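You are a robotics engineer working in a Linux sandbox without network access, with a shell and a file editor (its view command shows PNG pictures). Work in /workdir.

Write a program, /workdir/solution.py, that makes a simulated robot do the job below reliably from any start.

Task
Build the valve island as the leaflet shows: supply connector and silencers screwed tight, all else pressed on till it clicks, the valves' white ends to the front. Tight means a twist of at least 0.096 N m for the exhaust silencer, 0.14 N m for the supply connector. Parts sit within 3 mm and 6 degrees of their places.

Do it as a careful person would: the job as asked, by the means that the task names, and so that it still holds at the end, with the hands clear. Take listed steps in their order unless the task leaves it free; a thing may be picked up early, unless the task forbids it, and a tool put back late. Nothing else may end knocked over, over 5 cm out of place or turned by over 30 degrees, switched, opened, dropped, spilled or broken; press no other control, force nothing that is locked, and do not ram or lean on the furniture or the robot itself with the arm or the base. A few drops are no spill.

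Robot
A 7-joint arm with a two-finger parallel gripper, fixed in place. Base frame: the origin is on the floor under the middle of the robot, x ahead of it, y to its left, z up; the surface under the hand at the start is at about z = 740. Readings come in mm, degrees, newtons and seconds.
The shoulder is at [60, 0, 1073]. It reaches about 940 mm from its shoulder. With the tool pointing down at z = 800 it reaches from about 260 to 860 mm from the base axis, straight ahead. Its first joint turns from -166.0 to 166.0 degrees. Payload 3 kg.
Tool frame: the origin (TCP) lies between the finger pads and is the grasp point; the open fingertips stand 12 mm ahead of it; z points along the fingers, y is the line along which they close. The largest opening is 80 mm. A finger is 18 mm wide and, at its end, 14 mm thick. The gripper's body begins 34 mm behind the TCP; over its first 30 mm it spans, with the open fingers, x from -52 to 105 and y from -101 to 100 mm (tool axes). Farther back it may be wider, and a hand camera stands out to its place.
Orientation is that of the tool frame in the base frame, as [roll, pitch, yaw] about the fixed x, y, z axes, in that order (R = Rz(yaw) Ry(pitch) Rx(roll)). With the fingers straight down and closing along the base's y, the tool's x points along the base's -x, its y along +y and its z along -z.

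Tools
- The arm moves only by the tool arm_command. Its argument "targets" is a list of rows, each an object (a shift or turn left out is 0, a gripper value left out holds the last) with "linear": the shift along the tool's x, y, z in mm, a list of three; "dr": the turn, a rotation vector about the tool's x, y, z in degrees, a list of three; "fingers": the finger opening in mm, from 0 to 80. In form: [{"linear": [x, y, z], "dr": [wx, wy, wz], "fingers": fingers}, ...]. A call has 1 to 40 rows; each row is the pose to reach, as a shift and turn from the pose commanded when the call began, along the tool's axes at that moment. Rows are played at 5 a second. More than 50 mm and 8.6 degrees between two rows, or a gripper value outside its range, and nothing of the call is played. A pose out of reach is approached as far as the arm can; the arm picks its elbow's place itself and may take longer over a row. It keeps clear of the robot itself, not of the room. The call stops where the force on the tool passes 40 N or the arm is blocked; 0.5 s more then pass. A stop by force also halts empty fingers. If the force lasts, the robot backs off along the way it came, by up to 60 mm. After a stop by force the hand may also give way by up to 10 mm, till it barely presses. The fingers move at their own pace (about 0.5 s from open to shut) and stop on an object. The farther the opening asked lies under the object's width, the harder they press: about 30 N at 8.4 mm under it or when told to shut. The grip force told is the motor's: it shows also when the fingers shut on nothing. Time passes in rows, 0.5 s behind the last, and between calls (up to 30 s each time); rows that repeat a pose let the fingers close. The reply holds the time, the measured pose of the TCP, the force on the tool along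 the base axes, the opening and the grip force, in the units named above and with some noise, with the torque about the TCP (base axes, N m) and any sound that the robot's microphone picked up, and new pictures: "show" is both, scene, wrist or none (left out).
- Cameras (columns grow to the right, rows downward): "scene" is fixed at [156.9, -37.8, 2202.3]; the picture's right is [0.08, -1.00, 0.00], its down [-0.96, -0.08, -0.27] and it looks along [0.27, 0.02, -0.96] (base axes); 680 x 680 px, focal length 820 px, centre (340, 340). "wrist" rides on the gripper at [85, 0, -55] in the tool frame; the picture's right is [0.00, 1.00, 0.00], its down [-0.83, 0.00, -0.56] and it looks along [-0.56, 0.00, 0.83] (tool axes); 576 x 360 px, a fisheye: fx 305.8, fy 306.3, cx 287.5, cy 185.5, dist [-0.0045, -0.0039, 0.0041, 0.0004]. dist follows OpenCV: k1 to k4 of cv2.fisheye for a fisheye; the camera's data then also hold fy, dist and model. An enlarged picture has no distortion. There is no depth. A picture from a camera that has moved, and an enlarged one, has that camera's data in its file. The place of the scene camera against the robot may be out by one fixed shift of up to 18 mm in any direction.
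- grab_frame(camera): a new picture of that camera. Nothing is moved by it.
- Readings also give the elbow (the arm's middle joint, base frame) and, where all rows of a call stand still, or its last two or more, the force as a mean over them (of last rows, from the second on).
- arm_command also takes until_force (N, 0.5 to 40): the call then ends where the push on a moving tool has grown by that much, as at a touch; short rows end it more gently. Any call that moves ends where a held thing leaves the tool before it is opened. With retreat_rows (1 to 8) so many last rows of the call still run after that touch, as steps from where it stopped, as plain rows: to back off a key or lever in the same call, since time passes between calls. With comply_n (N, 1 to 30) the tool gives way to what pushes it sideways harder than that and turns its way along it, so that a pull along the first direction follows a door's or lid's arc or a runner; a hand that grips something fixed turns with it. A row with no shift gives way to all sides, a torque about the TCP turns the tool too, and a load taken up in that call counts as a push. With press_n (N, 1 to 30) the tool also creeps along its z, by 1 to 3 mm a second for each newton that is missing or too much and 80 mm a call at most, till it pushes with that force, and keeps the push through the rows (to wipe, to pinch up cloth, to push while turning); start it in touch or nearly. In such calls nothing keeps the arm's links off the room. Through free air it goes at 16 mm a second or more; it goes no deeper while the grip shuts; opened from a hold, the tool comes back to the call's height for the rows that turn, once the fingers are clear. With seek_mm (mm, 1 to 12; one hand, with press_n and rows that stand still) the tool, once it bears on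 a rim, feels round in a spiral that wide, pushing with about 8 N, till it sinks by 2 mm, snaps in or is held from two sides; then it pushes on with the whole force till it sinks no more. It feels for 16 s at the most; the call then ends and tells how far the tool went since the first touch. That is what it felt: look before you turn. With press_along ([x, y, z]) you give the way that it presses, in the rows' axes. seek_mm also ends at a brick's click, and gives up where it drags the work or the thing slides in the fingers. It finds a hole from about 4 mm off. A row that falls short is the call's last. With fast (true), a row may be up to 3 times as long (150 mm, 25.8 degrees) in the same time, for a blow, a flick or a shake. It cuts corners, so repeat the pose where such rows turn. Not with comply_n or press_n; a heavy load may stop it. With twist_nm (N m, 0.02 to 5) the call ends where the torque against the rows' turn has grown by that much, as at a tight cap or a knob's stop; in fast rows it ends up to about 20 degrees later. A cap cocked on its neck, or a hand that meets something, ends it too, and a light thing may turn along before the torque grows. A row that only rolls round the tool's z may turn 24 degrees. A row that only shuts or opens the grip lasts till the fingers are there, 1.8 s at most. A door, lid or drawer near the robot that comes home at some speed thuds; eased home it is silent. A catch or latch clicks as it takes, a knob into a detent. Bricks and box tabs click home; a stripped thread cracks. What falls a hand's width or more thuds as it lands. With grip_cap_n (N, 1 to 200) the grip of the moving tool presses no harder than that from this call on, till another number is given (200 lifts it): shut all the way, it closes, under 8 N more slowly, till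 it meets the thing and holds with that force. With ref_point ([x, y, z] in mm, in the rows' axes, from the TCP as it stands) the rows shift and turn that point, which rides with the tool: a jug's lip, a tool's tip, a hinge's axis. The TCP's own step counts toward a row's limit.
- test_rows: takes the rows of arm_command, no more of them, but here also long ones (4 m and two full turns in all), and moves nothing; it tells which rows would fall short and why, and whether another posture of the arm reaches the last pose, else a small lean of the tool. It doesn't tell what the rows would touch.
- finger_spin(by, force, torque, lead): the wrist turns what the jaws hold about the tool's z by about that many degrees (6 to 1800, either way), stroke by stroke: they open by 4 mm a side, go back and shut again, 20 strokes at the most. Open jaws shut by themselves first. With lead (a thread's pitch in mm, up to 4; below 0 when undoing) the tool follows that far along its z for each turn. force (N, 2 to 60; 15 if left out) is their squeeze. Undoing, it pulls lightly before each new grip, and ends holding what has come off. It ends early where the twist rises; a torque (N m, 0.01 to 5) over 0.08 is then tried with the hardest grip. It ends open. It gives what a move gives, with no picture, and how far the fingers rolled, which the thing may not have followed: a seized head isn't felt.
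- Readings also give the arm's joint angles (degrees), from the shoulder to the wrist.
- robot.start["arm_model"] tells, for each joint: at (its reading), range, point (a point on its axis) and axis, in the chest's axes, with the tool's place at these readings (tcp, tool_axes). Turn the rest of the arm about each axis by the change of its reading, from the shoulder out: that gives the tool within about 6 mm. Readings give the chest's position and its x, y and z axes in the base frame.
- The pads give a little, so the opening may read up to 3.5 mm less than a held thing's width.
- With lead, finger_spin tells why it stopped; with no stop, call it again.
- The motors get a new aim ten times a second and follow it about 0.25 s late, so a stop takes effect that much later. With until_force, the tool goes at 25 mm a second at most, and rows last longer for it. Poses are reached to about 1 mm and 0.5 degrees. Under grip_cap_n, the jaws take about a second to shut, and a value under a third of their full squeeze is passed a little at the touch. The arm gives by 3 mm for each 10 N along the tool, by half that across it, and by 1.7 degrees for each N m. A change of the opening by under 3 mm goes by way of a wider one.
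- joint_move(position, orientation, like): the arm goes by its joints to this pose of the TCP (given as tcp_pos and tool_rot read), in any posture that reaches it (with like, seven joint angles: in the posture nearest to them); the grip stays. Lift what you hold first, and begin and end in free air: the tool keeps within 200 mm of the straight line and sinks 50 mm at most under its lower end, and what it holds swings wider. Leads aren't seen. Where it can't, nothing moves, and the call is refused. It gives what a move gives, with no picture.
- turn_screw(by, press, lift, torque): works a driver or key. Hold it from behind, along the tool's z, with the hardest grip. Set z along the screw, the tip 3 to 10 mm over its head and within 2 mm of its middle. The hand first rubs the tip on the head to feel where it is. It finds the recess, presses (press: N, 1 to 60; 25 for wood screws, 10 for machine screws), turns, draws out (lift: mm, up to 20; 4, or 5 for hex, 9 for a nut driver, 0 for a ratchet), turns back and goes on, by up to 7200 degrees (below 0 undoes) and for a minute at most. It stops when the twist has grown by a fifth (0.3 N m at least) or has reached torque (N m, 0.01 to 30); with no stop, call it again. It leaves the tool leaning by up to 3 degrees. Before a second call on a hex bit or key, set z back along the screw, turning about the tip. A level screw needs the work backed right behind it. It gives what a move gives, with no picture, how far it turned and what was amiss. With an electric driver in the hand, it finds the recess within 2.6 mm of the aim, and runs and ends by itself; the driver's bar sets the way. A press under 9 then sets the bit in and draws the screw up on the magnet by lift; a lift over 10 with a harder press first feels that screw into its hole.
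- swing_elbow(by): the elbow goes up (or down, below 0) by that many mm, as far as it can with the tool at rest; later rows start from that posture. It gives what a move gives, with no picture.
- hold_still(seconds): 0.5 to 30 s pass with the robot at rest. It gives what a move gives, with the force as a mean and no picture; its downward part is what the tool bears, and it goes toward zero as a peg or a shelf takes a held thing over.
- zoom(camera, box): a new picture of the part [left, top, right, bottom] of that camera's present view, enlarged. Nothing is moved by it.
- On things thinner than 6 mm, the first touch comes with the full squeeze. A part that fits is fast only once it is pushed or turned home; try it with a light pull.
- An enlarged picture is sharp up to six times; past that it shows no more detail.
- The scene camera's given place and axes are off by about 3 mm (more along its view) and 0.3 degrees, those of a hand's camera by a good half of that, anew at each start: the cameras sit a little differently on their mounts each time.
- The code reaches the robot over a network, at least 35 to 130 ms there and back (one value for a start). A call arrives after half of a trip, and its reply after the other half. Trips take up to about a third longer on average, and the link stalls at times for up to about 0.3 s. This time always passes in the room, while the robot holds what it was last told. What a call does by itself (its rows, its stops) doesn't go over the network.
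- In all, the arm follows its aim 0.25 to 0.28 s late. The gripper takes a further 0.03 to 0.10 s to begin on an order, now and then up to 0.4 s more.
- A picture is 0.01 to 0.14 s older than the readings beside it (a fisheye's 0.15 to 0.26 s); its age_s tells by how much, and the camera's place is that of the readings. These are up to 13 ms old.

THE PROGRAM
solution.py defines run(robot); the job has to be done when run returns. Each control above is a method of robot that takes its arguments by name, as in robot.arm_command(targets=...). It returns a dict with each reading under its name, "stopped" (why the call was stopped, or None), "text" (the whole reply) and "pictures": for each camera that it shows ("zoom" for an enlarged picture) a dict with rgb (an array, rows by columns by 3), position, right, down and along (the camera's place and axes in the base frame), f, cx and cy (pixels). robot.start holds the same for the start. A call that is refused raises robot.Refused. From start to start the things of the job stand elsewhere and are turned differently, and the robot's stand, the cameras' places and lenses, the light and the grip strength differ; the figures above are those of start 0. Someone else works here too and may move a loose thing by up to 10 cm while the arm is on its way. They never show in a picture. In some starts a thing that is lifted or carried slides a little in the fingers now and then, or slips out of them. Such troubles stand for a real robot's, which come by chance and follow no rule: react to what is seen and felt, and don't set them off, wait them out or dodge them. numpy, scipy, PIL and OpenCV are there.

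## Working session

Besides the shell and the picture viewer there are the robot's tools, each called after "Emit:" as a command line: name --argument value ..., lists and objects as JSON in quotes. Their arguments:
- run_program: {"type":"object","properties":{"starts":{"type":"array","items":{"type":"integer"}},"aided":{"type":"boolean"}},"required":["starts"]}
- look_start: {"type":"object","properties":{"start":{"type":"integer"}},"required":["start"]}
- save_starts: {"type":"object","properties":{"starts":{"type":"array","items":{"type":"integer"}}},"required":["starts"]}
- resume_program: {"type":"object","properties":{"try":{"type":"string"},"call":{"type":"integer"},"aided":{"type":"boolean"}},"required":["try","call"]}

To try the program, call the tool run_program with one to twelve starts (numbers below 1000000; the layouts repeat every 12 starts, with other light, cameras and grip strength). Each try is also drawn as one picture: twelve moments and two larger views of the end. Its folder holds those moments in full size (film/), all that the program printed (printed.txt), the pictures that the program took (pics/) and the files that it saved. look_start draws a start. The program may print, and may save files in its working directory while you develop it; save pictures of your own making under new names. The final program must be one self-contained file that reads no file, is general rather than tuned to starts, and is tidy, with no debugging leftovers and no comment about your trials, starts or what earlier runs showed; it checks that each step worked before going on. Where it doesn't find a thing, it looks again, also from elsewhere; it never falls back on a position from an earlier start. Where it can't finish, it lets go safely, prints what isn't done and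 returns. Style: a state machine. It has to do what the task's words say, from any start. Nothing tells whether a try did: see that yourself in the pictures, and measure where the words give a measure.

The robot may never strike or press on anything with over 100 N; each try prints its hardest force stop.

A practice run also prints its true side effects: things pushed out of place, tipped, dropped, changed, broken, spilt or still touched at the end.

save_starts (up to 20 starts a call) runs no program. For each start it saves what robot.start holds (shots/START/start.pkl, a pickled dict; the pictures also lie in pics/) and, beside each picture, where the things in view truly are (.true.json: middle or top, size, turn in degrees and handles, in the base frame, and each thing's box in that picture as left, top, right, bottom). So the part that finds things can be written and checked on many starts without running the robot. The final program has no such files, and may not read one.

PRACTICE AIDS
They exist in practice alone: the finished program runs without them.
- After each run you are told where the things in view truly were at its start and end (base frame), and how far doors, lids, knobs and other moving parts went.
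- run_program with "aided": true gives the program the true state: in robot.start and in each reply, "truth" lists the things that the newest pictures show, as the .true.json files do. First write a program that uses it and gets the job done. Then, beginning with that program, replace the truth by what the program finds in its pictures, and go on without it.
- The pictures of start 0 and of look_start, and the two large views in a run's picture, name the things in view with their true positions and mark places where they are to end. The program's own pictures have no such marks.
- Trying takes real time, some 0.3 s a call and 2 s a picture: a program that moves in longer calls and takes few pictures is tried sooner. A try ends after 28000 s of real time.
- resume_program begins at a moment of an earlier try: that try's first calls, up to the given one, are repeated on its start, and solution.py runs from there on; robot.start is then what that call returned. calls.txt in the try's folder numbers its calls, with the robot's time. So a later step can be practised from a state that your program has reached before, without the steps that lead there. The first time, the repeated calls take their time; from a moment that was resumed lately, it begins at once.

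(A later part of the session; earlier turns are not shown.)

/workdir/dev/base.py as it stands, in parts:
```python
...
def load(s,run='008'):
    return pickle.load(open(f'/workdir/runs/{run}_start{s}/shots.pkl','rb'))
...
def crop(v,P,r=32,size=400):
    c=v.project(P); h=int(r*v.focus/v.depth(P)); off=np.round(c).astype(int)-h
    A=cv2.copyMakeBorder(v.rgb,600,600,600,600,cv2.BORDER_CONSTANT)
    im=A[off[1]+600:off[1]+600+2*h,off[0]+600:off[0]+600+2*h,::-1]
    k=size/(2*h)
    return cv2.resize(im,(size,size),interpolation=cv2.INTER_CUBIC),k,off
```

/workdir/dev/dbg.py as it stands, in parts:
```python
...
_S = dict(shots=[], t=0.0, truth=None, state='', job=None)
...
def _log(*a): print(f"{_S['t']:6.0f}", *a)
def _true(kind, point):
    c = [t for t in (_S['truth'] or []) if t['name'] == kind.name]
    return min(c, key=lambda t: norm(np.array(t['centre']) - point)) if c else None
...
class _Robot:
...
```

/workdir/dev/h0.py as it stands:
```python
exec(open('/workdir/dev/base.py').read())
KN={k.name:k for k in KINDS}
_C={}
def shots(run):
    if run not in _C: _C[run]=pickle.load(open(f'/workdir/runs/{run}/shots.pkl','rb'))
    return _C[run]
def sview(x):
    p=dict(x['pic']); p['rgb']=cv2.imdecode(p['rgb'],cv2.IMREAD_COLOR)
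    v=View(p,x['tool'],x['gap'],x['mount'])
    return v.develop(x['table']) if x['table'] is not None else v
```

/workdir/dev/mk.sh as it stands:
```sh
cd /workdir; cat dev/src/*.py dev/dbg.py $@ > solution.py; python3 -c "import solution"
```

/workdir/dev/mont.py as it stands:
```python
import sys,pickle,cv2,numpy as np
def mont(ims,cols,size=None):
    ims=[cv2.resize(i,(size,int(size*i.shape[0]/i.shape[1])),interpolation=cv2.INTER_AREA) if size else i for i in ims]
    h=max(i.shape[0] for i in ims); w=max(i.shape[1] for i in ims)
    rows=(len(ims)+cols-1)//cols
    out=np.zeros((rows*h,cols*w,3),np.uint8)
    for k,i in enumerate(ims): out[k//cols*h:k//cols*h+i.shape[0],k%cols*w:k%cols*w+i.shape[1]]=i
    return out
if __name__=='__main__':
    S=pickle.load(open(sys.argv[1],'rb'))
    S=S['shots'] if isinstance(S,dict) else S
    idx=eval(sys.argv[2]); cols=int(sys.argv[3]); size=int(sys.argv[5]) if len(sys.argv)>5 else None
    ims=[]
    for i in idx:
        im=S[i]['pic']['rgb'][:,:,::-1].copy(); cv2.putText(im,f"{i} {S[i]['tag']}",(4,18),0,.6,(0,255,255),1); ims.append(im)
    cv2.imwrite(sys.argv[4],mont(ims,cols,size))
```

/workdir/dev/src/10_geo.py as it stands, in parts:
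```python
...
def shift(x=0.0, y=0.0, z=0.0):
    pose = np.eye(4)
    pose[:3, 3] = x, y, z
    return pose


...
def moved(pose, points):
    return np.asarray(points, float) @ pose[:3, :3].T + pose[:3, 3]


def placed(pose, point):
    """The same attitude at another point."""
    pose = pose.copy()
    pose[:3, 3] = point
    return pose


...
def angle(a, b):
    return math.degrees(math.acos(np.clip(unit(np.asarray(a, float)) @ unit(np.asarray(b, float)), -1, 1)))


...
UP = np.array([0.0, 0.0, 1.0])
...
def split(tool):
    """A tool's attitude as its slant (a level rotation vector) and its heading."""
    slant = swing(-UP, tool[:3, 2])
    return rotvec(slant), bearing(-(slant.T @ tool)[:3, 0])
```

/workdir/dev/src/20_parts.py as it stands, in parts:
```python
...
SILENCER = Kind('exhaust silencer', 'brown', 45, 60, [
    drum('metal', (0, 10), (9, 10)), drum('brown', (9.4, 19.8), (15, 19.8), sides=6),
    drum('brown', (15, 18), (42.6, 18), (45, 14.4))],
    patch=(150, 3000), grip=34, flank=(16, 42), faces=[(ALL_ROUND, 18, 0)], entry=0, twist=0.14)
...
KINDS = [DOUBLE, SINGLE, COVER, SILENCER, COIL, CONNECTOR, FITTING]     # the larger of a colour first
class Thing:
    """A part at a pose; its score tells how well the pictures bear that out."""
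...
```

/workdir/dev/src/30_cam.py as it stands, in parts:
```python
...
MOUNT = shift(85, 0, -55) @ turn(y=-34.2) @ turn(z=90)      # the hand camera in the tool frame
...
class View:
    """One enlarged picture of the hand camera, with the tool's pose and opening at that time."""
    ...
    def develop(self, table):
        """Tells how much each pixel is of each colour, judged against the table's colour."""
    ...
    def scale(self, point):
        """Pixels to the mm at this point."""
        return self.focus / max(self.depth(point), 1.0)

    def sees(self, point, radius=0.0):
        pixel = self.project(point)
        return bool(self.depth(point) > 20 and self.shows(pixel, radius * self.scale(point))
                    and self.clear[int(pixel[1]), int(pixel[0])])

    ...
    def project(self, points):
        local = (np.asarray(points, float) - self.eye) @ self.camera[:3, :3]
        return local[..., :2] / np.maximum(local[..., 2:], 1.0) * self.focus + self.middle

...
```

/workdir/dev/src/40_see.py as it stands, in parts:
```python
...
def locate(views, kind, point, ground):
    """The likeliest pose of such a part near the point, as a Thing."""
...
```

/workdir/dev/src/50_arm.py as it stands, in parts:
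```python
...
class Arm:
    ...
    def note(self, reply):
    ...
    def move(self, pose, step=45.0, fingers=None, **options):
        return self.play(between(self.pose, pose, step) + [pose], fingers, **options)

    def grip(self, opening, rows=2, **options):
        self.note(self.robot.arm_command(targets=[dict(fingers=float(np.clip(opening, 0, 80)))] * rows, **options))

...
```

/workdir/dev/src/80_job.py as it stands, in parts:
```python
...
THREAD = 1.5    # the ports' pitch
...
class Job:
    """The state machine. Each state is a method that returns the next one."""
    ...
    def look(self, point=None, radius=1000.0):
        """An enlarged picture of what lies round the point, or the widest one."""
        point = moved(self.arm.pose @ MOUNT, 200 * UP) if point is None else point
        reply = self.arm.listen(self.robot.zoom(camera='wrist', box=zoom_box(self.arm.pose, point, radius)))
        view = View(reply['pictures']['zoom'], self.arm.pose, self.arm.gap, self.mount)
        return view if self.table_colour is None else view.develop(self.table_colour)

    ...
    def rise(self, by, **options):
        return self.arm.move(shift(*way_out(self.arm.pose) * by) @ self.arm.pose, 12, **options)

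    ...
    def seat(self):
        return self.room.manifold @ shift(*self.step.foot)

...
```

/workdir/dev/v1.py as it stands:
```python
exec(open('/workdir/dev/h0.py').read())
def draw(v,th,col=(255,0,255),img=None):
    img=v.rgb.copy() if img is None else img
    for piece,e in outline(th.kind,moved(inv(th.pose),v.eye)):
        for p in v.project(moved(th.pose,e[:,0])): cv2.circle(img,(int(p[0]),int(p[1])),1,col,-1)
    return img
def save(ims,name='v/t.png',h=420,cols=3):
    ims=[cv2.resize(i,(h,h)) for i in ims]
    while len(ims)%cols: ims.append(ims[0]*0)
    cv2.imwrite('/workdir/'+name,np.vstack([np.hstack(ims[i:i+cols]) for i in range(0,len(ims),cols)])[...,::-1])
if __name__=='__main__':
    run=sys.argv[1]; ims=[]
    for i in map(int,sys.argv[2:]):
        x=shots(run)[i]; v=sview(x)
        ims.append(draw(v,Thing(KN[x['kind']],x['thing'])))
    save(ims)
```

View /workdir/v/t.png

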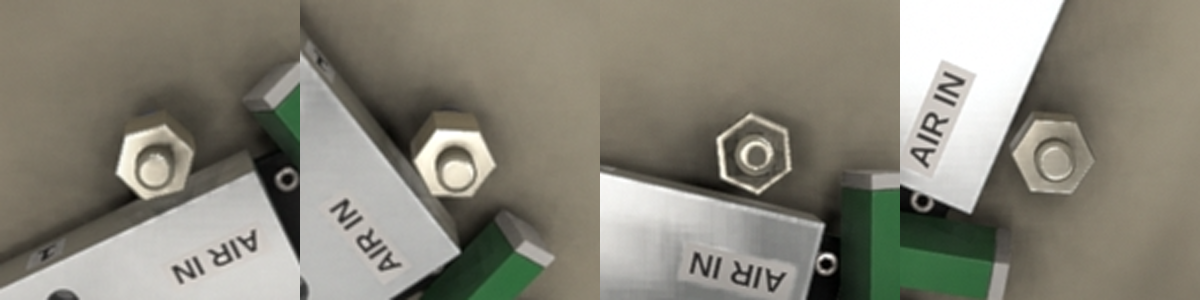

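```bash
cd /workdir; ls runs/020_start84/pics | sed -n '36,56p' | tr '\n' ' '; ls runs/020_start84/pics | wc -l; f=$(ls runs/020_start84/pics/*zoom*.json | sed -n 5p); echo $f; head -c 600 $f; sed -n 1,3p runs/020_start84/calls.txt; cat dev/base.py | head -30
```

```text
046_zoom.png 050_zoom.json 050_zoom.png 056_zoom.json 056_zoom.png 064_zoom.json 064_zoom.png 066_zoom.json 066_zoom.png 069_zoom.json 069_zoom.png 071_zoom.json 071_zoom.png 074_zoom.json 074_zoom.png 076_zoom.json 076_zoom.png 080_zoom.json 080_zoom.png 082_zoom.json 082_zoom.png 520
runs/020_start84/pics/012_zoom.json
{"position": [344.3, 378.1, 1064.0], "right": [0.0026, 1.0, 0.0021], "down": [0.9445, -0.0032, 0.3285], "along": [0.3285, 0.0013, -0.9445], "f": 364.8, "cx": 286.7, "cy": 299.6, "age_s": 0.219}1 2.2 s arm_command
2 2.2 s zoom
3 5.3 s arm_command
import glob,pickle,os,sys,time
for f in sorted(glob.glob('/workdir/dev/src/*.py')):
    exec(compile(open(f).read(),f,'exec'))
sys.path.insert(0,'/workdir/dev')
from mont import mont
TRUE_M={0:(586,-10,0),1:(586,40,0),2:(492,478,45),3:(527.5,442.7,45),4:(586,-10,0),5:(586,-60,0),6:(456.7,442.7,45),7:(527.5,442.7,45),8:(492,407.4,45),9:(562.8,407.4,45),10:(492,478,45),11:(421.3,478,45)}
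def trueM(s):
    x,y,a=TRUE_M[s%12]; return shift(x,y,770)@turn(z=a)
def load(s,run='008'):
    return pickle.load(open(f'/workdir/runs/{run}_start{s}/shots.pkl','rb'))
CAL=pickle.load(open('/workdir/dev/cal.pkl','rb'))
def views(s):
    D=load(s); mount,M=CAL[s]
    return [View(x['pic'],x['tool'],x['gap'],mount) for x in D['shots']],M,D
def tpose(t):
    return shift(*t['centre'])@turn(z=t['yaw']+90)@shift(z=-t['size'][2]/2)
def draw(im,v,kind,pose,k=1,off=(0,0),col=(0,255,255)):
    eye=moved(inv(pose),v.eye)
    for sd in kind.pieces:
        e=sd.edges; f=((eye-e[:,:1])*e[:,2:]).sum(2)>0
        p=e[f[:,0]!=f[:,1],0]
        for o in kind.pieces:
            if o is not sd: p=p[~o.hides(p,eye)]
        for q in (v.project(moved(pose,p))+0.5-off)*k-0.5:
            cv2.circle(im,tuple(np.round(q).astype(int)),1 if k>2 else 0,col,-1)
def crop(v,P,r=32,size=400):
    c=v.project(P); h=int(r*v.focus/v.depth(P)); off=np.round(c).astype(int)-h
    A=cv2.copyMakeBorder(v.rgb,600,600,600,600,cv2.BORDER_CONSTANT)
    im=A[off[1]+600:off[1]+600+2*h,off[0]+600:off[0]+600+2*h,::-1]
    k=size/(2*h)
```

```bash
cd /workdir; cat >> dev/v1.py <<'E'
E
cat > dev/v2.py <<'E'
exec(open('/workdir/dev/v1.py').read().split("if __name__")[0])
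import json
def pview(run,i,table=None,gap=80,dm=(0,0,0)):
    f=sorted(glob.glob(f'/workdir/runs/{run}/pics/*zoom*.json'))[i]; p=json.load(open(f)); p['rgb']=cv2.imread(f[:-4]+'png')[...,::-1].copy()
    C=np.eye(4); C[:3,:3]=np.column_stack([p['right'],p['down'],p['along']]); C[:3,3]=p['position']
    v=View(p,C@inv(MOUNT),gap,MOUNT)
    return v.develop(table) if table is not None else v
if __name__=='__main__':
    save([pview(sys.argv[1],int(i)).rgb for i in sys.argv[2:]])
E
python3 dev/v2.py 020_start84 18 22 23 24 25 26
```

```text
(no output)
```

View /workdir/v/t.png

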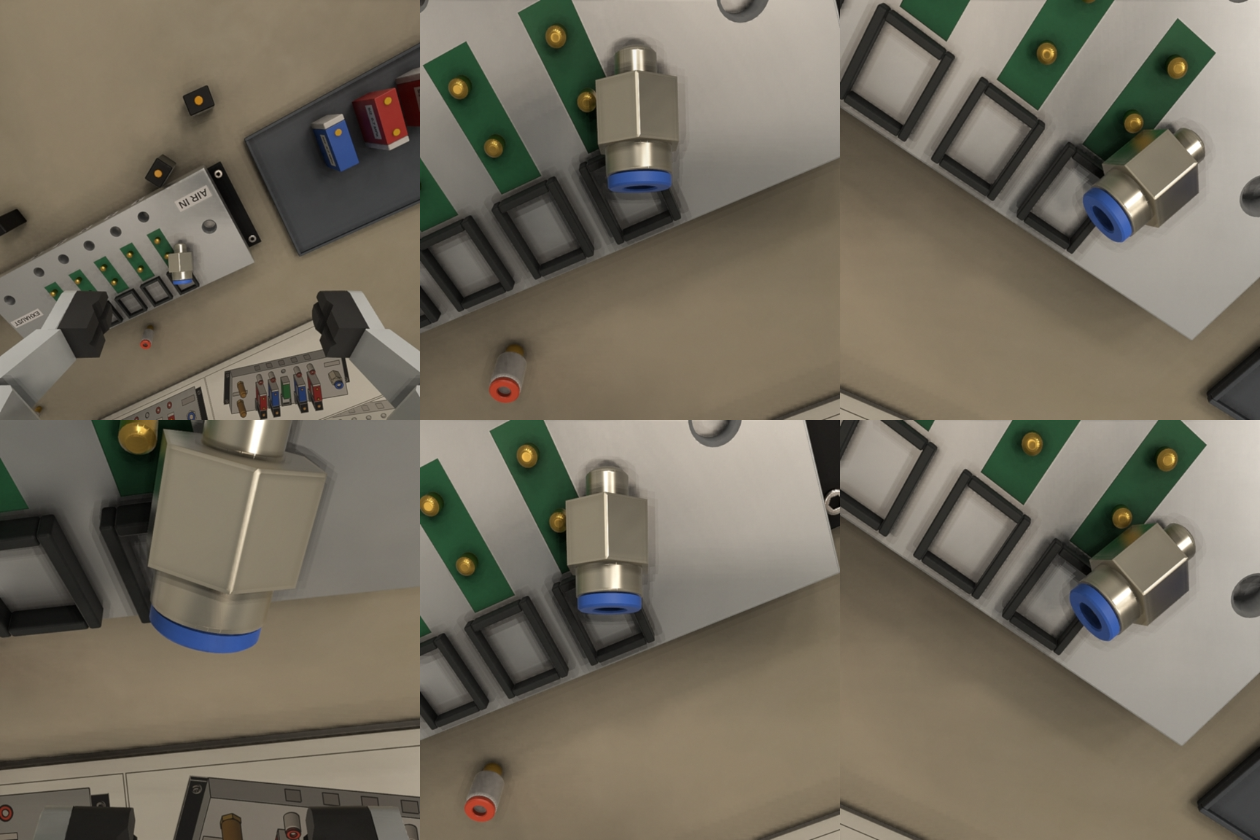

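```bash
cd /workdir; nproc; cat > dev/l1.py <<'E'
exec(open('/workdir/dev/v2.py').read().split("if __name__")[0])
from multiprocessing import Pool
def cases():
    out=[]
    for d in sorted(glob.glob('/workdir/runs/01[478]_*')):
        run=os.path.basename(d)
        if not os.path.exists(d+'/shots.pkl'): continue
        S=shots(run); seen=[]
        for i in range(len(S)-1):
            a,b=S[i],S[i+1]
            if a['tag']==b['tag']=='examine' and a['truth'] and a['thing'] is not None and np.allclose(a['thing'],b['thing']):
                k=KN[a['kind']]; c=Thing(k,a['thing']).centre
                T=[t for t in b['truth'] if t['name']==k.name and norm(np.array(t['centre'])-c)<45]
                if not T: continue
                t=min(T,key=lambda t:norm(np.array(t['centre'])-c))
                if t['tilt']<3 and t['centre'][2]<772: continue
                if any(norm(np.array(t['centre'])-q)<2 for q in seen): continue
                seen.append(np.array(t['centre'])); out.append((run,i,a,b,t))
        _C.clear()
    return out
def one(n):
    run,i,a,b,t=CASES[n]; k=KN[a['kind']]; c=Thing(k,a['thing']).centre; t0=time.time()
    vs=[sview(a),sview(b)]; th=locate(vs,k,c,740.4)
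    dt=min(abs(w.tilt-t['tilt']) for w in th.twins)
    return n,k.name[:6],round(norm(th.centre-t['centre']),1),round(dt),t['tilt'],round(t['centre'][2]),round(th.score,2),round(time.time()-t0,1),th.pose
if __name__=='__main__':
    if not os.path.exists('/workdir/dev/lcases.pkl'): pickle.dump(cases(),open('/workdir/dev/lcases.pkl','wb'))
    CASES=pickle.load(open('/workdir/dev/lcases.pkl','rb')); cv2.setNumThreads(1)
    with Pool(8) as p: R=p.map(one,range(len(CASES)),1)
    pickle.dump(R,open('/workdir/dev/lres.pkl','wb'))
    print(len(R),'cases; mean time',np.mean([r[7] for r in R]).round(1),'max',max(r[7] for r in R))
    for k in KINDS:
        q=[r for r in R if r[1]==k.name[:6]]; good=[r for r in q if r[2]<2.5 and r[3]<8]
        print(k.name,len(q),'good',len(good),'scores',np.percentile([r[6] for r in good],[0,10,50]).round(2))
        for r in q:
            if not any(r is g for g in good): print('    ',CASES[r[0]][:2],r[:7])
E
export OMP_NUM_THREADS=1; time python3 dev/l1.py
```

```text
2Traceback (most recent call last):
  File "/workdir/dev/l1.py", line 1, in <module>
    exec(open('/workdir/dev/v2.py').read().split("if __name__")[0])
    ~~~~^^^^^^^^^^^^^^^^^^^^^^^^^^^^^^^^^^^^^^^^^^^^^^^^^^^^^^^^^^^
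  File "<string>", line 1
    exec(open('/workdir/dev/v1.py').read().split("
                                                 ^
SyntaxError: unterminated string literal (detected at line 1)

real	0m0.038s
user	0m0.028s
sys	0m0.008s
```

```bash
cd /workdir; python3 - <<'E'
a=open('dev/v1.py').read().split("if __name__")[0]
b=open('dev/v2.py').read().split('\n',1)[1].split("if __name__")[0]
open('dev/vl.py','w').write(a+b)
s=open('dev/l1.py').read().split('\n',1)[1].replace('Pool(8)','Pool(2)')
open('dev/l1.py','w').write("exec(open('/workdir/dev/vl.py').read())\n"+s)
E
export OMP_NUM_THREADS=1; time python3 dev/l1.py
```

```text
276 cases; mean time 0.5 max 1.9
double valve 21 good 20 scores [0.71 0.81 0.9 ]
     ('017_start55', 163) (115, 'double', np.float64(9.6), 12, 0, 789, np.float64(0.6))
single valve 53 good 51 scores [0.66 0.8  0.87]
     ('017_start58', 50) (148, 'single', np.float64(3.9), 25, 59, 788, np.float64(0.57))
     ('018_start78', 88) (229, 'single', np.float64(20.0), 69, 90, 783, np.float64(0.4))
blanking cover 14 good 12 scores [0.73 0.78 0.9 ]
     ('018_start80', 64) (236, 'blanki', np.float64(7.1), 0, 90, 765, np.float64(0.67))
     ('018_start82', 120) (260, 'blanki', np.float64(1.7), 8, 24, 752, np.float64(0.85))
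exhaust silencer 34 good 32 scores [0.66 0.7  0.74]
     ('017_start59', 148) (160, 'exhaus', np.float64(8.0), 0, 90, 749, np.float64(0.73))
     ('018_start81', 64) (250, 'exhaus', np.float64(8.0), 0, 90, 749, np.float64(0.67))
solenoid coil 60 good 54 scores [0.67 0.75 0.84]
     ('017_start49', 110) (26, 'soleno', np.float64(2.9), 4, 90, 754, np.float64(0.75))
     ('017_start49', 125) (28, 'soleno', np.float64(3.4), 3, 90, 754, np.float64(0.67))
     ('017_start53', 201) (67, 'soleno', np.float64(2.9), 4, 90, 754, np.float64(0.69))
     ('017_start53', 239) (70, 'soleno', np.float64(3.8), 3, 90, 754, np.float64(0.71))
     ('017_start59', 244) (167, 'soleno', np.float64(2.6), 0, 90, 752, np.float64(0.89))
     ('018_start73', 168) (196, 'soleno', np.float64(2.4), 8, 180, 757, np.float64(0.75))
supply connector 27 good 27 scores [0.58 0.64 0.67]
hose fitting 67 good 65 scores [0.58 0.81 0.91]
     ('017_start50', 195) (39, 'hose f', np.float64(4.5), 0, 90, 747, np.float64(0.37))
     ('017_start55', 225) (116, 'hose f', np.float64(51.1), 0, 90, 747, np.float64(0.49))
real	1m15.026s
user	2m23.090s
sys	0m1.888s
```

```bash
cd /workdir; cat > dev/l2.py <<'E'
exec(open('/workdir/dev/vl.py').read())
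S=shots('018_start82'); ims=[]
P=[t for x in S[18:40] if x['truth'] for t in x['truth'] if t['name']=='supply connector'][-1]; print(P['centre'],P['tilt']); P=np.array(P['centre'],float)
for i,x in enumerate(S[18:90],18):
    if x['tag'] not in('survey','search'): continue
    v=sview(x)
    if v.sees(P,20):
        sl=angle(v.eye-P,UP); c=v.project(P-16*UP).astype(int); h=int(25*v.scale(P))
        b=(v.colour['blue'][max(0,c[1]-h):c[1]+h,max(0,c[0]-h):c[0]+h]>0.5).sum()
        if sl>28:
            print(i,x['tag'],round(sl),round(v.scale(P),2),b,round(b/v.scale(P)**2))
            if len(ims)<8: ims.append(crop(v,P,32,300)[0][...,::-1] if isinstance(crop(v,P,32,300),tuple) else crop(v,P,32,300)[...,::-1])
save(ims,h=300,cols=4)
E
python3 dev/l2.py
```

```text
[357.0, 510.0, 760.0] 180
18 search 30 1.63 0 0
44 survey 41 1.0 0 0
45 survey 36 1.1 8 7
49 survey 30 1.17 0 0
54 survey 33 1.03 0 0
55 survey 41 0.89 0 0
57 survey 46 0.92 0 0
58 survey 31 1.11 0 0
63 survey 44 1.07 0 0
64 survey 28 1.07 0 0
72 survey 40 1.01 0 0
73 survey 36 1.09 11 9
77 survey 29 1.15 0 0
82 survey 33 1.02 0 0
83 survey 42 0.89 0 0
85 survey 47 0.91 0 0
86 survey 31 1.1 0 0
```

View /workdir/v/t.png

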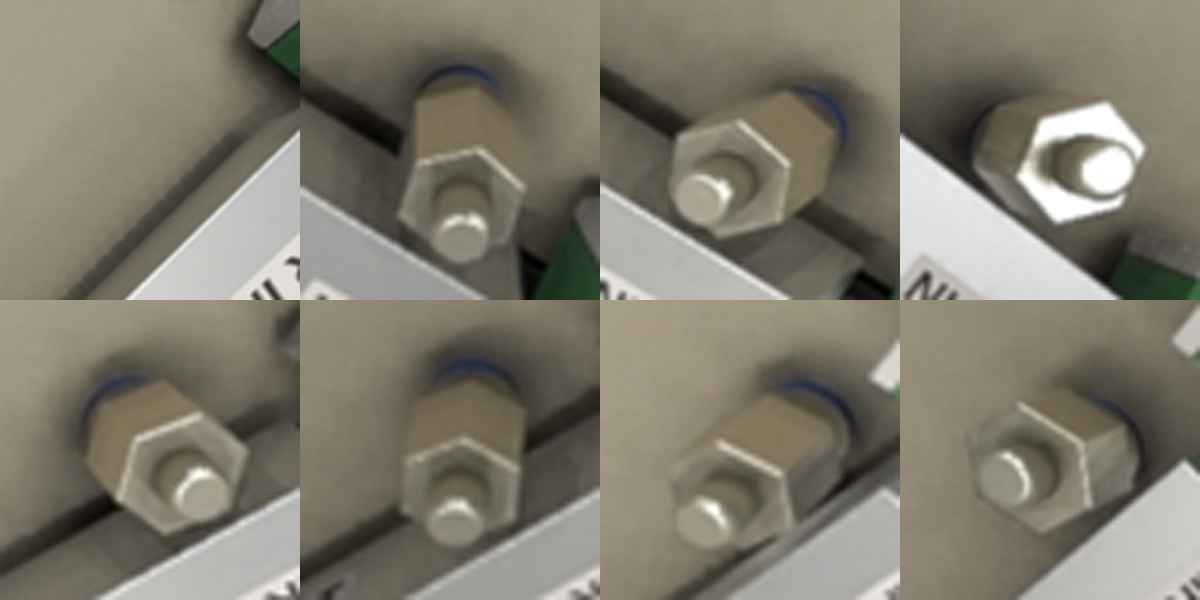

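```bash
cd /workdir; grep -v '^ *$' runs/011_start33/printed.txt | tail -22 | cut -c1-400 | grep -v "pull\|probe"; grep "fing" runs/020_start89/printed.txt | sed 's/  */ /g' | cut -c1-220
```

```text
silencer front gap 0.0 [(np.float64(-0.0), -0.01), (np.float64(0.5), -0.018), (np.float64(1.0), -0.008), (np.float64(1.5), 0.02), (np.float64(2.0), 0.002), (np.float64(3.0), -0.005), (np.float64(4.0), -0.005), (np.float64(6.1), 0.008), (np.float64(7.9), -0.002), (np.float64(11.0), 0.007), (np.float64(14.0), -0.003)] 
connector gap 22.8 [(np.float64(0.0), 0.147), (np.float64(-0.7), 0.142), (np.float64(-0.9), 0.213), (np.float64(-1.3), -0.023), (np.float64(-1.8), -0.112), (np.float64(-2.9), -0.188), (np.float64(-3.6), -0.19), (np.float64(-6.1), -0.202), (np.float64(-8.1), -0.19), (np.float64(-11.2), -0.14), (np.float64(-14.2), -0.132)] 
   back  [0.0, -0.2, -0.1] [40.12, -34.8, 33.1]
   open  [0.1, -0.1, -0.0]
   back  [0.4, -0.9, 0.0] [0.17, -34.2, 32.0]
   open  [-0.1, -0.1, 0.0]
time_s: 1653.7
tcp_pos: [587.3, 383.0, 802.2]
tool_rot: [-179.9, -0.2, -135.0]
wrist_force: [-0.3, -0.2, 0.3]
mean force: [-0.1, -0.06, -0.02]
torque: [0.03, -0.01, 0.0]
finger_gap: 21.1
grasp_force: 0.1
joint angles: [1.0, 48.9, 38.9, 100.5, -41.4, 46.0, 15.5]
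elbow: [338.4, 55.7, 1232.6]
chest position: [0.2, 0.0, 1073.2]
chest axes: [[1.0, 0.0, 0.0], [0.0, 1.0, 0.0], [0.0, 0.0, 1.0]]
stops so far: 11, the hardest at 46 N
['stopped', 'text', 'time_s', 'tcp_pos', 'tool_rot', 'wrist_force', 'mean force', 'torque', 'finger_gap', 'grasp_force', 'joint angles', 'elbow', 'chest position', 'chest axes', 'stops so far', 'truth', 'pictures']
 119 > fing {'by': 360, 'force': 15, 'torque': 0.2, 'lead': 1.5} | | | p [586.0, 61.6, 794.0] F [0.3, -0.3, 0.2] T [-0.04, 0.03, -0.01] gap 41.2 360.0
 148 > fing {'by': 360, 'force': 15, 'torque': 0.2, 'lead': 1.5} | | | p [585.7, 61.7, 792.8] F [1.2, -0.8, -0.7] T [0.01, 0.01, 0.04] gap 41.2 360.0
 177 > fing {'by': 360, 'force': 15, 'torque': 0.2, 'lead': 1.5} | | | p [586.3, 62.1, 791.6] F [0.1, 0.3, -0.8] T [0.04, -0.03, 0.02] gap 41.1 360.0
 207 > fing {'by': 360, 'force': 15, 'torque': 0.2, 'lead': 1.5} | | | p [586.4, 61.9, 790.6] F [0.1, 0.5, -1.1] T [-0.03, -0.02, 0.01] gap 41.1 360.0
 219 > fing {'by': 360, 'force': 15, 'torque': 0.2, 'lead': 1.5} | the twist at the wrist rose to the torque asked for | | p [586.3, 61.8, 790.6] F [-0.3, 0.4, 0.3] T [0.01, -0.02, -0.01] gap 38.8 11.0
 277 > fing {'by': 360, 'force': 15, 'torque': 0.14, 'lead': 1.5} | | | p [616.1, -182.1, 800.9] F [0.6, -0.2, 0.6] T [0.01, -0.02, 0.01] gap 28.5 360.0
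 305 > fing {'by': 360, 'force': 15, 'torque': 0.14, 'lead': 1.5} | | | p [615.8, -182.1, 799.8] F [-0.3, -0.3, 0.2] T [-0.02, 0.0, 0.01] gap 28.4 360.0
 333 > fing {'by': 360, 'force': 15, 'torque': 0.14, 'lead': 1.5} | | | p [615.4, -182.1, 799.8] F [-0.3, -0.7, -0.3] T [0.0, 0.0, 0.0] gap 28.5 360.0
 361 > fing {'by': 360, 'force': 15, 'torque': 0.14, 'lead': 1.5} | | | p [615.8, -182.1, 799.3] F [-0.3, -0.1, 0.4] T [0.0, -0.03, 0.03] gap 28.4 360.0
 385 > fing {'by': 360, 'force': 15, 'torque': 0.14, 'lead': 1.5} | the twist at the wrist rose to the torque asked for | | p [616.3, -182.1, 798.9] F [-0.4, 0.7, 0.4] T [-0.02, -0.01, 0.02] gap 28.0 110.0
 444 > fing {'by': 360, 'force': 15, 'torque': 0.14, 'lead': 1.5} | | | p [557.5, -182.1, 798.6] F [0.6, 0.2, 0.3] T [0.02, 0.02, 0.01] gap 28.3 360.0
 471 > fing {'by': 360, 'force': 15, 'torque': 0.14, 'lead': 1.5} | | | p [558.4, -182.2, 798.1] F [0.4, 0.3, 0.2] T [-0.01, -0.02, -0.02] gap 28.3 360.0
 500 > fing {'by': 360, 'force': 15, 'torque': 0.14, 'lead': 1.5} | | | p [557.8, -182.0, 797.0] F [0.4, -0.3, -0.5] T [0.02, -0.03, -0.01] gap 28.3 360.0
 527 > fing {'by': 360, 'force': 15, 'torque': 0.14, 'lead': 1.5} | | | p [557.3, -182.2, 796.2] F [1.3, 0.2, 1.3] T [0.02, 0.01, 0.01] gap 28.3 360.0
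 550 > fing {'by': 360, 'force': 15, 'torque': 0.14, 'lead': 1.5} | the twist at the wrist rose to the torque asked for | | p [558.0, -182.0, 795.8] F [0.4, -0.1, 0.1] T [0.03, 0.0, 0.04] gap 28.2 112.0
```

```bash
cd /workdir; cat > dev/e12.py <<'E'

def run(robot):
    j = Job(_Robot(robot)); _S['job'] = j; R = robot; arm = j.arm
    j.steps = j.steps[:3]
    conf = j.confirm
    def confirm():
        s = j.step; H = split(arm.pose)[1]
        arm.move(shift(z=-35) @ arm.pose, 5, until_force=7); r = R.arm_command(targets=[dict(fingers=0)] * 4); arm.note(r)
        def tq():
            rs = [R.arm_command(targets=[dict(linear=[0, 0, 0])]) for _ in range(5)]; arm.note(rs[-1])
            return round(float(np.mean([r['torque'][2] for r in rs])), 2)
        out = [tq()]; g0 = (r['finger_gap'], r['grasp_force']); a = 0
        for step in [1] * 4 + [2] * 3 + [5] * 4 + [10] * 7:
            r = R.arm_command(targets=[dict(dr=[0, 0, step * k / 3]) for k in (1, 2, 3, 3)]); a += step
            out.append(f"{a}:{tq()}{r.get('heard', '')}{'!' if r['stopped'] else ''}")
        _log('VAR', s.kind.name, g0, *out, 'gap', arm.gap)
        arm.grip(40, 3); j.rise(40)
        return conf()
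    j.confirm = confirm
    try: j.run()
    finally: print('\n' * 3 + ' ' * 1400)
E
sh dev/mk.sh dev/e12.py
```

```text
(no output)
```

Emit:
run_program --starts '[89,84,90,91]' --aided true

```text
start 89: the program ran to its end; ended at 867 s after 480 calls; force stops 0; side effects: none; picture: runs/021_start89/film.png
truly, at the start (base frame, mm): double valve middle [569.0, 290.0, 764.0], turned -90.0 degrees; single valve middle [571.0, 391.0, 756.0], turned 77.0 degrees; blanking cover middle [750.0, 244.0, 749.0], turned -137.0 degrees; single valve middle [569.0, 206.0, 761.0], turned -90.0 degrees; double valve middle [586.0, 251.0, 764.0], turned -108.0 degrees; solenoid coil middle [465.0, 256.0, 757.0], turned -120.0 degrees; hose fitting middle [526.0, -500.0, 755.0], turned 176.0 degrees; solenoid coil middle [482.0, -12.0, 757.0], turned 3.0 degrees; hose fitting middle [456.0, -85.0, 755.0], turned 166.0 degrees; solenoid coil middle [697.0, 88.0, 757.0], turned -90.0 degrees; hose fitting middle [771.0, -306.0, 755.0], turned -150.0 degrees; solenoid coil middle [599.0, 157.0, 762.0], turned -90.0 degrees; hose fitting middle [704.0, -384.0, 755.0], turned 33.0 degrees; exhaust silencer middle [617.0, -297.0, 771.0], turned -94.0 degrees; exhaust silencer middle [612.0, -357.0, 771.0], turned -94.0 degrees; supply connector middle [608.0, -417.0, 768.0], turned -94.0 degrees
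truly, at the end (base frame, mm): double valve middle [569.0, 290.0, 764.0], turned -90.0 degrees; single valve middle [571.0, 391.0, 756.0], turned 77.0 degrees; blanking cover middle [750.0, 244.0, 749.0], turned -137.0 degrees; single valve middle [569.0, 206.0, 761.0], turned -90.0 degrees; double valve middle [586.0, 251.0, 764.0], turned -108.0 degrees; solenoid coil middle [465.0, 256.0, 757.0], turned -120.0 degrees; hose fitting middle [526.0, -500.0, 755.0], turned 176.0 degrees; solenoid coil middle [482.0, -12.0, 757.0], turned 3.0 degrees; hose fitting middle [456.0, -85.0, 755.0], turned 166.0 degrees; solenoid coil middle [697.0, 88.0, 757.0], turned -90.0 degrees; hose fitting middle [771.0, -306.0, 755.0], turned -150.0 degrees; solenoid coil middle [599.0, 157.0, 762.0], turned -90.0 degrees; hose fitting middle [704.0, -384.0, 755.0], turned 33.0 degrees; exhaust silencer middle [616.0, -182.0, 784.0], turned -91.0 degrees; exhaust silencer middle [558.0, -182.0, 784.0], turned -76.0 degrees; supply connector middle [586.0, 62.0, 780.0], turned -2.0 degrees
: 360, 'force': 15, 'torque': 0.14, 'lead': 1.5} |  |  | p [558.0, -182.4, 797.9] F [-0.7, -0.6, 0.1] T [-0.02, 0.03, 0.04] gap 28.2 360.0
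   672    > fing {'by': 360, 'force': 15, 'torque': 0.14, 'lead': 1.5} |  |  | p [557.9, -182.4, 797.5] F [-0.7, -0.4, -0.1] T [-0.02, 0.0, -0.01] gap 28.2 360.0
   700    > fing {'by': 360, 'force': 15, 'torque': 0.14, 'lead': 1.5} |  |  | p [557.6, -182.1, 796.2] F [-0.7, -0.6, 1.2] T [-0.02, 0.02, -0.03] gap 28.2 360.0
   741    > fing {'by': 360, 'force': 15, 'torque': 0.14, 'lead': 1.5} | the twist at the wrist rose to the torque asked for |  | p [557.9, -182.1, 795.4] F [0.4, 0.7, 0.2] T [0.01, -0.01, 0.02] gap 28.3 340.0
   744 screw -> confirm (0.2s #31) 
   746 VAR exhaust silencer (17.2, 32.0) 0.06 1:0.14 2:0.13 3:0.12 4:0.13 6:0.19 8:0.18 10:0.15 15:0.11 20:0.06 25:0.16 30:0.18 40:0.07 50:0.13 60:0.08 70:0.16 80:0.13 90:0.07 100:0.16 gap 16.9
   856 confirm -> next_step (0.1s #32) done True err[-0.3, 0.0, 0.0] dyaw 0.0 tilt 0.0/0
   865 inspect -> next_step (0.4s #36) +++
   867 inspect ->  (0.1s #37) +++
The valve island is built.

start 84: the program ran to its end; ended at 856 s after 480 calls; force stops 0; side effects: none; picture: runs/021_start84/film.png
truly, at the start (base frame, mm): double valve middle [569.0, 340.0, 764.0], turned -90.0 degrees; single valve middle [569.0, 382.0, 761.0], turned 90.0 degrees; blanking cover middle [635.0, 501.0, 749.0], turned -101.0 degrees; single valve middle [569.0, 256.0, 761.0], turned -90.0 degrees; double valve middle [569.0, 298.0, 764.0], turned 90.0 degrees; solenoid coil middle [790.0, 355.0, 757.0], turned -60.0 degrees; hose fitting middle [735.0, -387.0, 755.0], turned 63.0 degrees; solenoid coil middle [514.0, 96.0, 757.0], turned 28.0 degrees; hose fitting middle [706.0, -323.0, 755.0], turned -131.0 degrees; solenoid coil middle [477.0, 160.0, 757.0], turned -6.0 degrees; hose fitting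 middle [736.0, -262.0, 755.0], turned -33.0 degrees; solenoid coil middle [484.0, -84.0, 757.0], turned -1.0 degrees; hose fitting middle [686.0, -31.0, 755.0], turned 142.0 degrees; exhaust silencer middle [555.0, -221.0, 771.0], turned -70.0 degrees; exhaust silencer middle [576.0, -277.0, 771.0], turned -70.0 degrees; supply connector middle [611.0, -485.0, 760.0], turned -3.0 degrees
truly, at the end (base frame, mm): double valve middle [569.0, 340.0, 764.0], turned -90.0 degrees; single valve middle [569.0, 382.0, 761.0], turned 90.0 degrees; blanking cover middle [635.0, 501.0, 749.0], turned -101.0 degrees; single valve middle [569.0, 256.0, 761.0], turned -90.0 degrees; double valve middle [569.0, 298.0, 764.0], turned 90.0 degrees; solenoid coil middle [790.0, 355.0, 757.0], turned -60.0 degrees; hose fitting middle [735.0, -387.0, 755.0], turned 63.0 degrees; solenoid coil middle [514.0, 96.0, 757.0], turned 28.0 degrees; hose fitting middle [706.0, -323.0, 755.0], turned -131.0 degrees; solenoid coil middle [477.0, 160.0, 757.0], turned -6.0 degrees; hose fitting middle [736.0, -262.0, 755.0], turned -33.0 degrees; solenoid coil middle [484.0, -84.0, 757.0], turned -1.0 degrees; hose fitting middle [686.0, -31.0, 755.0], turned 142.0 degrees; exhaust silencer middle [616.0, -132.0, 784.0], turned -60.0 degrees; exhaust silencer middle [558.0, -132.0, 784.0], turned 137.0 degrees; supply connector middle [586.0, 112.0, 780.0], turned 61.0 degrees
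{'by': 360, 'force': 15, 'torque': 0.14, 'lead': 1.5} |  |  | p [557.8, -131.9, 800.4] F [0.3, -0.7, 0.0] T [-0.01, -0.01, 0.0] gap 27.9 360.0
   680    > fing {'by': 360, 'force': 15, 'torque': 0.14, 'lead': 1.5} |  |  | p [558.1, -132.1, 799.4] F [0.4, 1.0, -0.3] T [-0.01, -0.01, -0.01] gap 27.9 360.0
   707    > fing {'by': 360, 'force': 15, 'torque': 0.14, 'lead': 1.5} |  |  | p [558.0, -132.0, 798.6] F [1.1, -0.7, 0.1] T [-0.01, 0.0, -0.02] gap 27.9 360.0
   737    > fing {'by': 360, 'force': 15, 'torque': 0.14, 'lead': 1.5} | the twist at the wrist rose to the torque asked for |  | p [558.4, -131.9, 798.3] F [0.0, -0.3, -0.2] T [0.01, 0.0, 0.01] gap 27.7 154.0
   740 screw -> confirm (0.2s #31) 
   742 VAR exhaust silencer (16.8, 39.1) 0.0 1:0.15 2:0.1 3:0.15 4:0.14 6:0.2 8:0.15 10:0.13 15:0.14 20:0.02 25:0.16 30:0.17 40:0.02 50:0.16 60:0.09 70:0.15 80:0.15 90:0.07 100:0.13 gap 16.7
   846 confirm -> next_step (0.1s #32) done True err[0.4, -0.2, -0.3] dyaw 0.0 tilt 0.0/0
   854 inspect -> next_step (0.4s #36) +++
   856 inspect ->  (0.1s #37) +++
The valve island is built.

start 90: the program ran to its end; ended at 847 s after 480 calls; force stops 0; side effects: none; picture: runs/021_start90/film.png
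truly, at the start (base frame, mm): double valve middle [197.0, 678.0, 764.0], turned -45.0 degrees; single valve middle [116.0, 784.0, 756.0], turned 26.0 degrees; blanking cover middle [104.0, 516.0, 749.0], turned -146.0 degrees; single valve middle [256.0, 619.0, 761.0], turned -45.0 degrees; double valve middle [227.0, 649.0, 764.0], turned 135.0 degrees; solenoid coil middle [323.0, 442.0, 757.0], turned 149.0 degrees; hose fitting middle [664.0, 454.0, 755.0], turned 17.0 degrees; solenoid coil middle [543.0, 557.0, 757.0], turned -69.0 degrees; hose fitting middle [372.0, 380.0, 755.0], turned 149.0 degrees; solenoid coil middle [255.0, 489.0, 757.0], turned 45.0 degrees; hose fitting middle [531.0, 51.0, 755.0], turned -66.0 degrees; solenoid coil middle [502.0, 615.0, 757.0], turned 86.0 degrees; hose fitting middle [506.0, 299.0, 755.0], turned -174.0 degrees; exhaust silencer middle [641.0, 318.0, 771.0], turned -42.0 degrees; exhaust silencer middle [685.0, 277.0, 771.0], turned -42.0 degrees; supply connector middle [791.0, 109.0, 760.0], turned 33.0 degrees
truly, at the end (base frame, mm): double valve middle [197.0, 678.0, 764.0], turned -45.0 degrees; single valve middle [116.0, 784.0, 756.0], turned 26.0 degrees; blanking cover middle [104.0, 516.0, 749.0], turned -146.0 degrees; single valve middle [256.0, 619.0, 761.0], turned -45.0 degrees; double valve middle [227.0, 649.0, 764.0], turned 135.0 degrees; solenoid coil middle [323.0, 442.0, 757.0], turned 149.0 degrees; hose fitting middle [664.0, 454.0, 755.0], turned 17.0 degrees; solenoid coil middle [543.0, 557.0, 757.0], turned -69.0 degrees; hose fitting middle [372.0, 380.0, 755.0], turned 149.0 degrees; solenoid coil middle [255.0, 489.0, 757.0], turned 45.0 degrees; hose fitting middle [531.0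, 51.0, 755.0], turned -66.0 degrees; solenoid coil middle [502.0, 615.0, 757.0], turned 86.0 degrees; hose fitting middle [506.0, 299.0, 755.0], turned -174.0 degrees; exhaust silencer middle [564.0, 378.0, 784.0], turned -43.0 degrees; exhaust silencer middle [523.0, 337.0, 784.0], turned -45.0 degrees; supply connector middle [370.0, 529.0, 780.0], turned 104.0 degrees
 > fing {'by': 360, 'force': 15, 'torque': 0.14, 'lead': 1.5} |  |  | p [522.9, 336.2, 796.4] F [0.3, -0.7, -0.2] T [-0.01, 0.0, 0.04] gap 28.5 360.0
   663    > fing {'by': 360, 'force': 15, 'torque': 0.14, 'lead': 1.5} |  |  | p [522.7, 336.5, 795.6] F [-0.1, -0.1, 0.1] T [0.0, 0.05, 0.02] gap 28.5 360.0
   691    > fing {'by': 360, 'force': 15, 'torque': 0.14, 'lead': 1.5} |  |  | p [522.3, 336.4, 794.6] F [0.4, -0.6, 0.2] T [0.01, -0.02, 0.04] gap 28.5 360.0
   725    > fing {'by': 360, 'force': 15, 'torque': 0.14, 'lead': 1.5} | the twist at the wrist rose to the torque asked for |  | p [523.1, 336.8, 793.5] F [-0.1, 0.1, 0.7] T [-0.01, 0.01, 0.0] gap 28.3 321.0
   727 screw -> confirm (0.2s #31) 
   730 VAR exhaust silencer (17.3, 26.1) 0.0 1:0.1 2:0.1 3:0.07 4:0.08 6:0.05 8:0.09 10:0.09 15:0.06 20:0.01 25:0.12 30:0.1 40:0.01 50:0.12 60:0.05 70:0.09 80:0.04 90:0.05 100:0.06 gap 17.4
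   837 confirm -> next_step (0.1s #32) done True err[0.2, -0.2, -0.2] dyaw 0.0 tilt 0.0/0
   845 inspect -> next_step (0.6s #36) +++
   847 inspect ->  (0.1s #37) +++
The valve island is built.

start 91: the program ran to its end; ended at 960 s after 519 calls; force stops 0; side effects: none; picture: runs/021_start91/film.png
truly, at the start (base frame, mm): double valve middle [237.0, 685.0, 764.0], turned -48.0 degrees; single valve middle [209.0, 717.0, 761.0], turned 132.0 degrees; blanking cover middle [334.0, 673.0, 754.0], turned -162.0 degrees; single valve middle [402.0, 400.0, 756.0], turned -31.0 degrees; double valve middle [265.0, 654.0, 764.0], turned 132.0 degrees; solenoid coil middle [330.0, 827.0, 757.0], turned 69.0 degrees; hose fitting middle [825.0, 78.0, 755.0], turned 19.0 degrees; solenoid coil middle [171.0, 489.0, 757.0], turned -134.0 degrees; hose fitting middle [437.0, 440.0, 755.0], turned 51.0 degrees; solenoid coil middle [482.0, 643.0, 757.0], turned 107.0 degrees; hose fitting middle [790.0, 258.0, 755.0], turned -174.0 degrees; solenoid coil middle [242.0, 488.0, 757.0], turned 150.0 degrees; hose fitting middle [682.0, 448.0, 755.0], turned 163.0 degrees; exhaust silencer middle [658.0, 262.0, 771.0], turned -47.0 degrees; exhaust silencer middle [699.0, 218.0, 771.0], turned -47.0 degrees; supply connector middle [787.0, 55.0, 752.0], turned -176.0 degrees
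truly, at the end (base frame, mm): double valve middle [237.0, 685.0, 764.0], turned -48.0 degrees; single valve middle [209.0, 717.0, 761.0], turned 132.0 degrees; blanking cover middle [334.0, 673.0, 754.0], turned -162.0 degrees; single valve middle [402.0, 400.0, 756.0], turned -31.0 degrees; double valve middle [265.0, 654.0, 764.0], turned 132.0 degrees; solenoid coil middle [330.0, 827.0, 757.0], turned 69.0 degrees; hose fitting middle [825.0, 78.0, 755.0], turned 19.0 degrees; solenoid coil middle [171.0, 489.0, 757.0], turned -134.0 degrees; hose fitting middle [437.0, 440.0, 755.0], turned 51.0 degrees; solenoid coil middle [482.0, 643.0, 757.0], turned 107.0 degrees; hose fitting middle [790.0, 258.0, 755.0], turned -174.0 degrees; solenoid coil middle [242.0, 488.0, 757.0], turned 150.0 degrees; hose fitting middle [682.0, 448.0, 755.0], turned 163.0 degrees; exhaust silencer middle [635.0, 378.0, 784.0], turned -175.0 degrees; exhaust silencer middle [594.0, 337.0, 784.0], turned -46.0 degrees; supply connector middle [441.0, 529.0, 780.0], turned -135.0 degrees
ng {'by': 360, 'force': 15, 'torque': 0.14, 'lead': 1.5} |  |  | p [593.6, 336.5, 797.0] F [0.0, 0.5, -0.5] T [0.02, 0.0, -0.01] gap 28.5 360.0
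   773    > fing {'by': 360, 'force': 15, 'torque': 0.14, 'lead': 1.5} |  |  | p [593.6, 337.8, 796.3] F [-0.4, -0.4, -0.3] T [-0.01, -0.04, -0.04] gap 28.5 360.0
   801    > fing {'by': 360, 'force': 15, 'torque': 0.14, 'lead': 1.5} |  |  | p [594.0, 337.1, 795.6] F [-0.6, 0.3, -0.7] T [0.01, 0.02, 0.0] gap 28.5 360.0
   836    > fing {'by': 360, 'force': 15, 'torque': 0.14, 'lead': 1.5} | the twist at the wrist rose to the torque asked for |  | p [593.7, 336.6, 795.2] F [0.1, 0.6, -0.8] T [-0.05, 0.0, 0.02] gap 28.4 320.0
   838 screw -> confirm (0.2s #39) 
   840 VAR exhaust silencer (17.5, 35.8) 0.0 1:0.04 2:0.04 3:0.09 4:0.08 6:0.04 8:0.11 10:0.13 15:0.09 20:0.08 25:0.2 30:0.18 40:0.05 50:0.19 60:0.1 70:0.19 80:0.12 90:0.16 100:0.15 gap 17.3
   950 confirm -> next_step (0.1s #40) done True err[-0.1, -0.3, -0.3] dyaw 0.0 tilt 0.0/0
   958 inspect -> next_step (0.4s #44) +++
   960 inspect ->  (0.1s #45) +++
The valve island is built.
```

```bash
cd /workdir; grep -h VAR runs/021_*/printed.txt | sed 's/  */ /g'
```

```text
 216 VAR supply connector (22.6, 39.1) -0.01 1:0.2 2:0.21 3:0.21 4:0.22 6:0.22 8:0.45 10:0.69 15:0.58 20:0.44 25:0.42 30:0.33 40:0.12 50:-0.05 60:-0.21 70:0.7 80:0.5 90:0.34 100:0.16 gap 26.2
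 468 VAR exhaust silencer (17.1, 39.1) 0.01 1:0.17 2:0.12 3:0.09 4:0.13 6:0.16 8:0.18 10:0.17 15:0.11 20:0.06 25:0.06 30:0.16 40:0.08 50:0.17 60:0.09 70:0.03 80:0.13 90:0.02 100:0.19 gap 16.9
 742 VAR exhaust silencer (16.8, 39.1) 0.0 1:0.15 2:0.1 3:0.15 4:0.14 6:0.2 8:0.15 10:0.13 15:0.14 20:0.02 25:0.16 30:0.17 40:0.02 50:0.16 60:0.09 70:0.15 80:0.15 90:0.07 100:0.13 gap 16.7
 215 VAR supply connector (22.4, 31.7) 0.0 1:0.19 2:0.23 3:0.23 4:0.19 6:0.51 8:0.62 10:0.58 15:0.52 20:0.47 25:0.37 30:0.29 40:0.11 50:-0.07 60:-0.18 70:0.59 80:0.5 90:0.36 100:0.21 gap 25.8
 481 VAR exhaust silencer (17.0, 31.7) 0.05 1:0.13 2:0.09 3:0.12 4:0.13 6:0.17 8:0.18 10:0.13 15:0.11 20:0.05 25:0.19 30:0.19 40:0.03 50:0.19 60:0.1 70:0.15 80:0.13 90:0.09 100:0.12 gap 17.2
 746 VAR exhaust silencer (17.2, 32.0) 0.06 1:0.14 2:0.13 3:0.12 4:0.13 6:0.19 8:0.18 10:0.15 15:0.11 20:0.06 25:0.16 30:0.18 40:0.07 50:0.13 60:0.08 70:0.16 80:0.13 90:0.07 100:0.16 gap 16.9
 219 VAR supply connector (22.8, 26.1) -0.01 1:0.18 2:0.22 3:0.22 4:0.21 6:0.22 8:0.43 10:0.5 15:0.42 20:0.34 25:0.27 30:0.26 40:0.08 50:-0.02 60:-0.14 70:0.45 80:0.34 90:0.25 100:0.1 gap 26.0
 475 VAR exhaust silencer (17.4, 26.1) 0.05 1:0.09 2:0.09 3:0.12 4:0.11 6:0.12 8:0.1 10:0.09 15:0.04 20:-0.01 25:0.12 30:0.11 40:0.03 50:0.1 60:0.03 70:0.08 80:0.08 90:0.03 100:0.1 gap 17.6
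 730 VAR exhaust silencer (17.3, 26.1) 0.0 1:0.1 2:0.1 3:0.07 4:0.08 6:0.05 8:0.09 10:0.09 15:0.06 20:0.01 25:0.12 30:0.1 40:0.01 50:0.12 60:0.05 70:0.09 80:0.04 90:0.05 100:0.06 gap 17.4
 286 VAR supply connector (22.7, 35.9) -0.01 1:0.14 2:0.16 3:0.22 4:0.23 6:0.24 8:0.47 10:0.74 15:0.58 20:0.54 25:0.42 30:0.44 40:0.24 50:0.04 60:-0.13 70:0.75 80:0.53 90:0.3 100:0.2 gap 26.0
 581 VAR exhaust silencer (16.8, 35.8) -0.02 1:0.2 2:0.26 3:0.18 4:0.21 6:0.18 8:0.2 10:0.21 15:-0.07 20:0.16 25:0.22 30:0.21 40:0.05 50:0.15 60:0.02 70:0.21 80:0.08 90:0.22 100:0.17 gap 17.2
 840 VAR exhaust silencer (17.5, 35.8) 0.0 1:0.04 2:0.04 3:0.09 4:0.08 6:0.04 8:0.11 10:0.13 15:0.09 20:0.08 25:0.2 30:0.18 40:0.05 50:0.19 60:0.1 70:0.19 80:0.12 90:0.16 100:0.15 gap 17.3
```

```bash
cd /workdir; cat > dev/e13.py <<'E'

def run(robot):
    j = Job(_Robot(robot)); _S['job'] = j; R = robot; arm = j.arm
    j.steps = j.steps[:3]
    conf = j.confirm
    def confirm():
        s = j.step; seat = j.seat
        def yaw():
            j.look(seat[:3, 3], 60); return _true(s.kind, seat[:3, 3])['yaw']
        def at(h): arm.move(placed(arm.pose, moved(seat, [0, 0, h])), 5, until_force=7)
        def spin(t):
            r = arm.note(R.finger_spin(by=120, force=60, torque=t, lead=THREAD)); return f"[{r.get('fingers rolled')} {arm.stopped[:24]} {r.get('heard', '')}] yaw {yaw()}"
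        def sweep(step, n):
            r = R.arm_command(targets=[dict(fingers=0)] * 4); arm.note(r); out = [f"gap {arm.gap} F {r['grasp_force']}"]
            for i in range(n):
                rs = [R.arm_command(targets=[dict(dr=[0, 0, step * k / 3]) for k in (1, 2, 3)])] + [R.arm_command(targets=[dict(linear=[0, 0, 0])]) for _ in range(2)]
                arm.note(rs[-1]); out.append(f"{yaw():.0f}:{np.mean([r['torque'][2] for r in rs]):.2f}{rs[0].get('heard', '')}")
            arm.grip(40, 3); return ' '.join(out)
        _log('VAR', s.kind.name, 'yaw0', yaw())
        at(s.kind.grip + 1.5); _log('VAR  high spin', spin(0.35))
        if s.kind is SILENCER:
            arm.grip(40); at(22.5); _log('VAR  low spin', spin(0.35))
            _log('VAR  low on', sweep(4, 8))
        _log('VAR  off', sweep(-3, 14))
        j.rise(50)
        return conf()
    j.confirm = confirm
    try: j.run()
    finally: print('\n' * 3 + ' ' * 1400)
E
sh dev/mk.sh dev/e13.py
```

```text
(no output)
```

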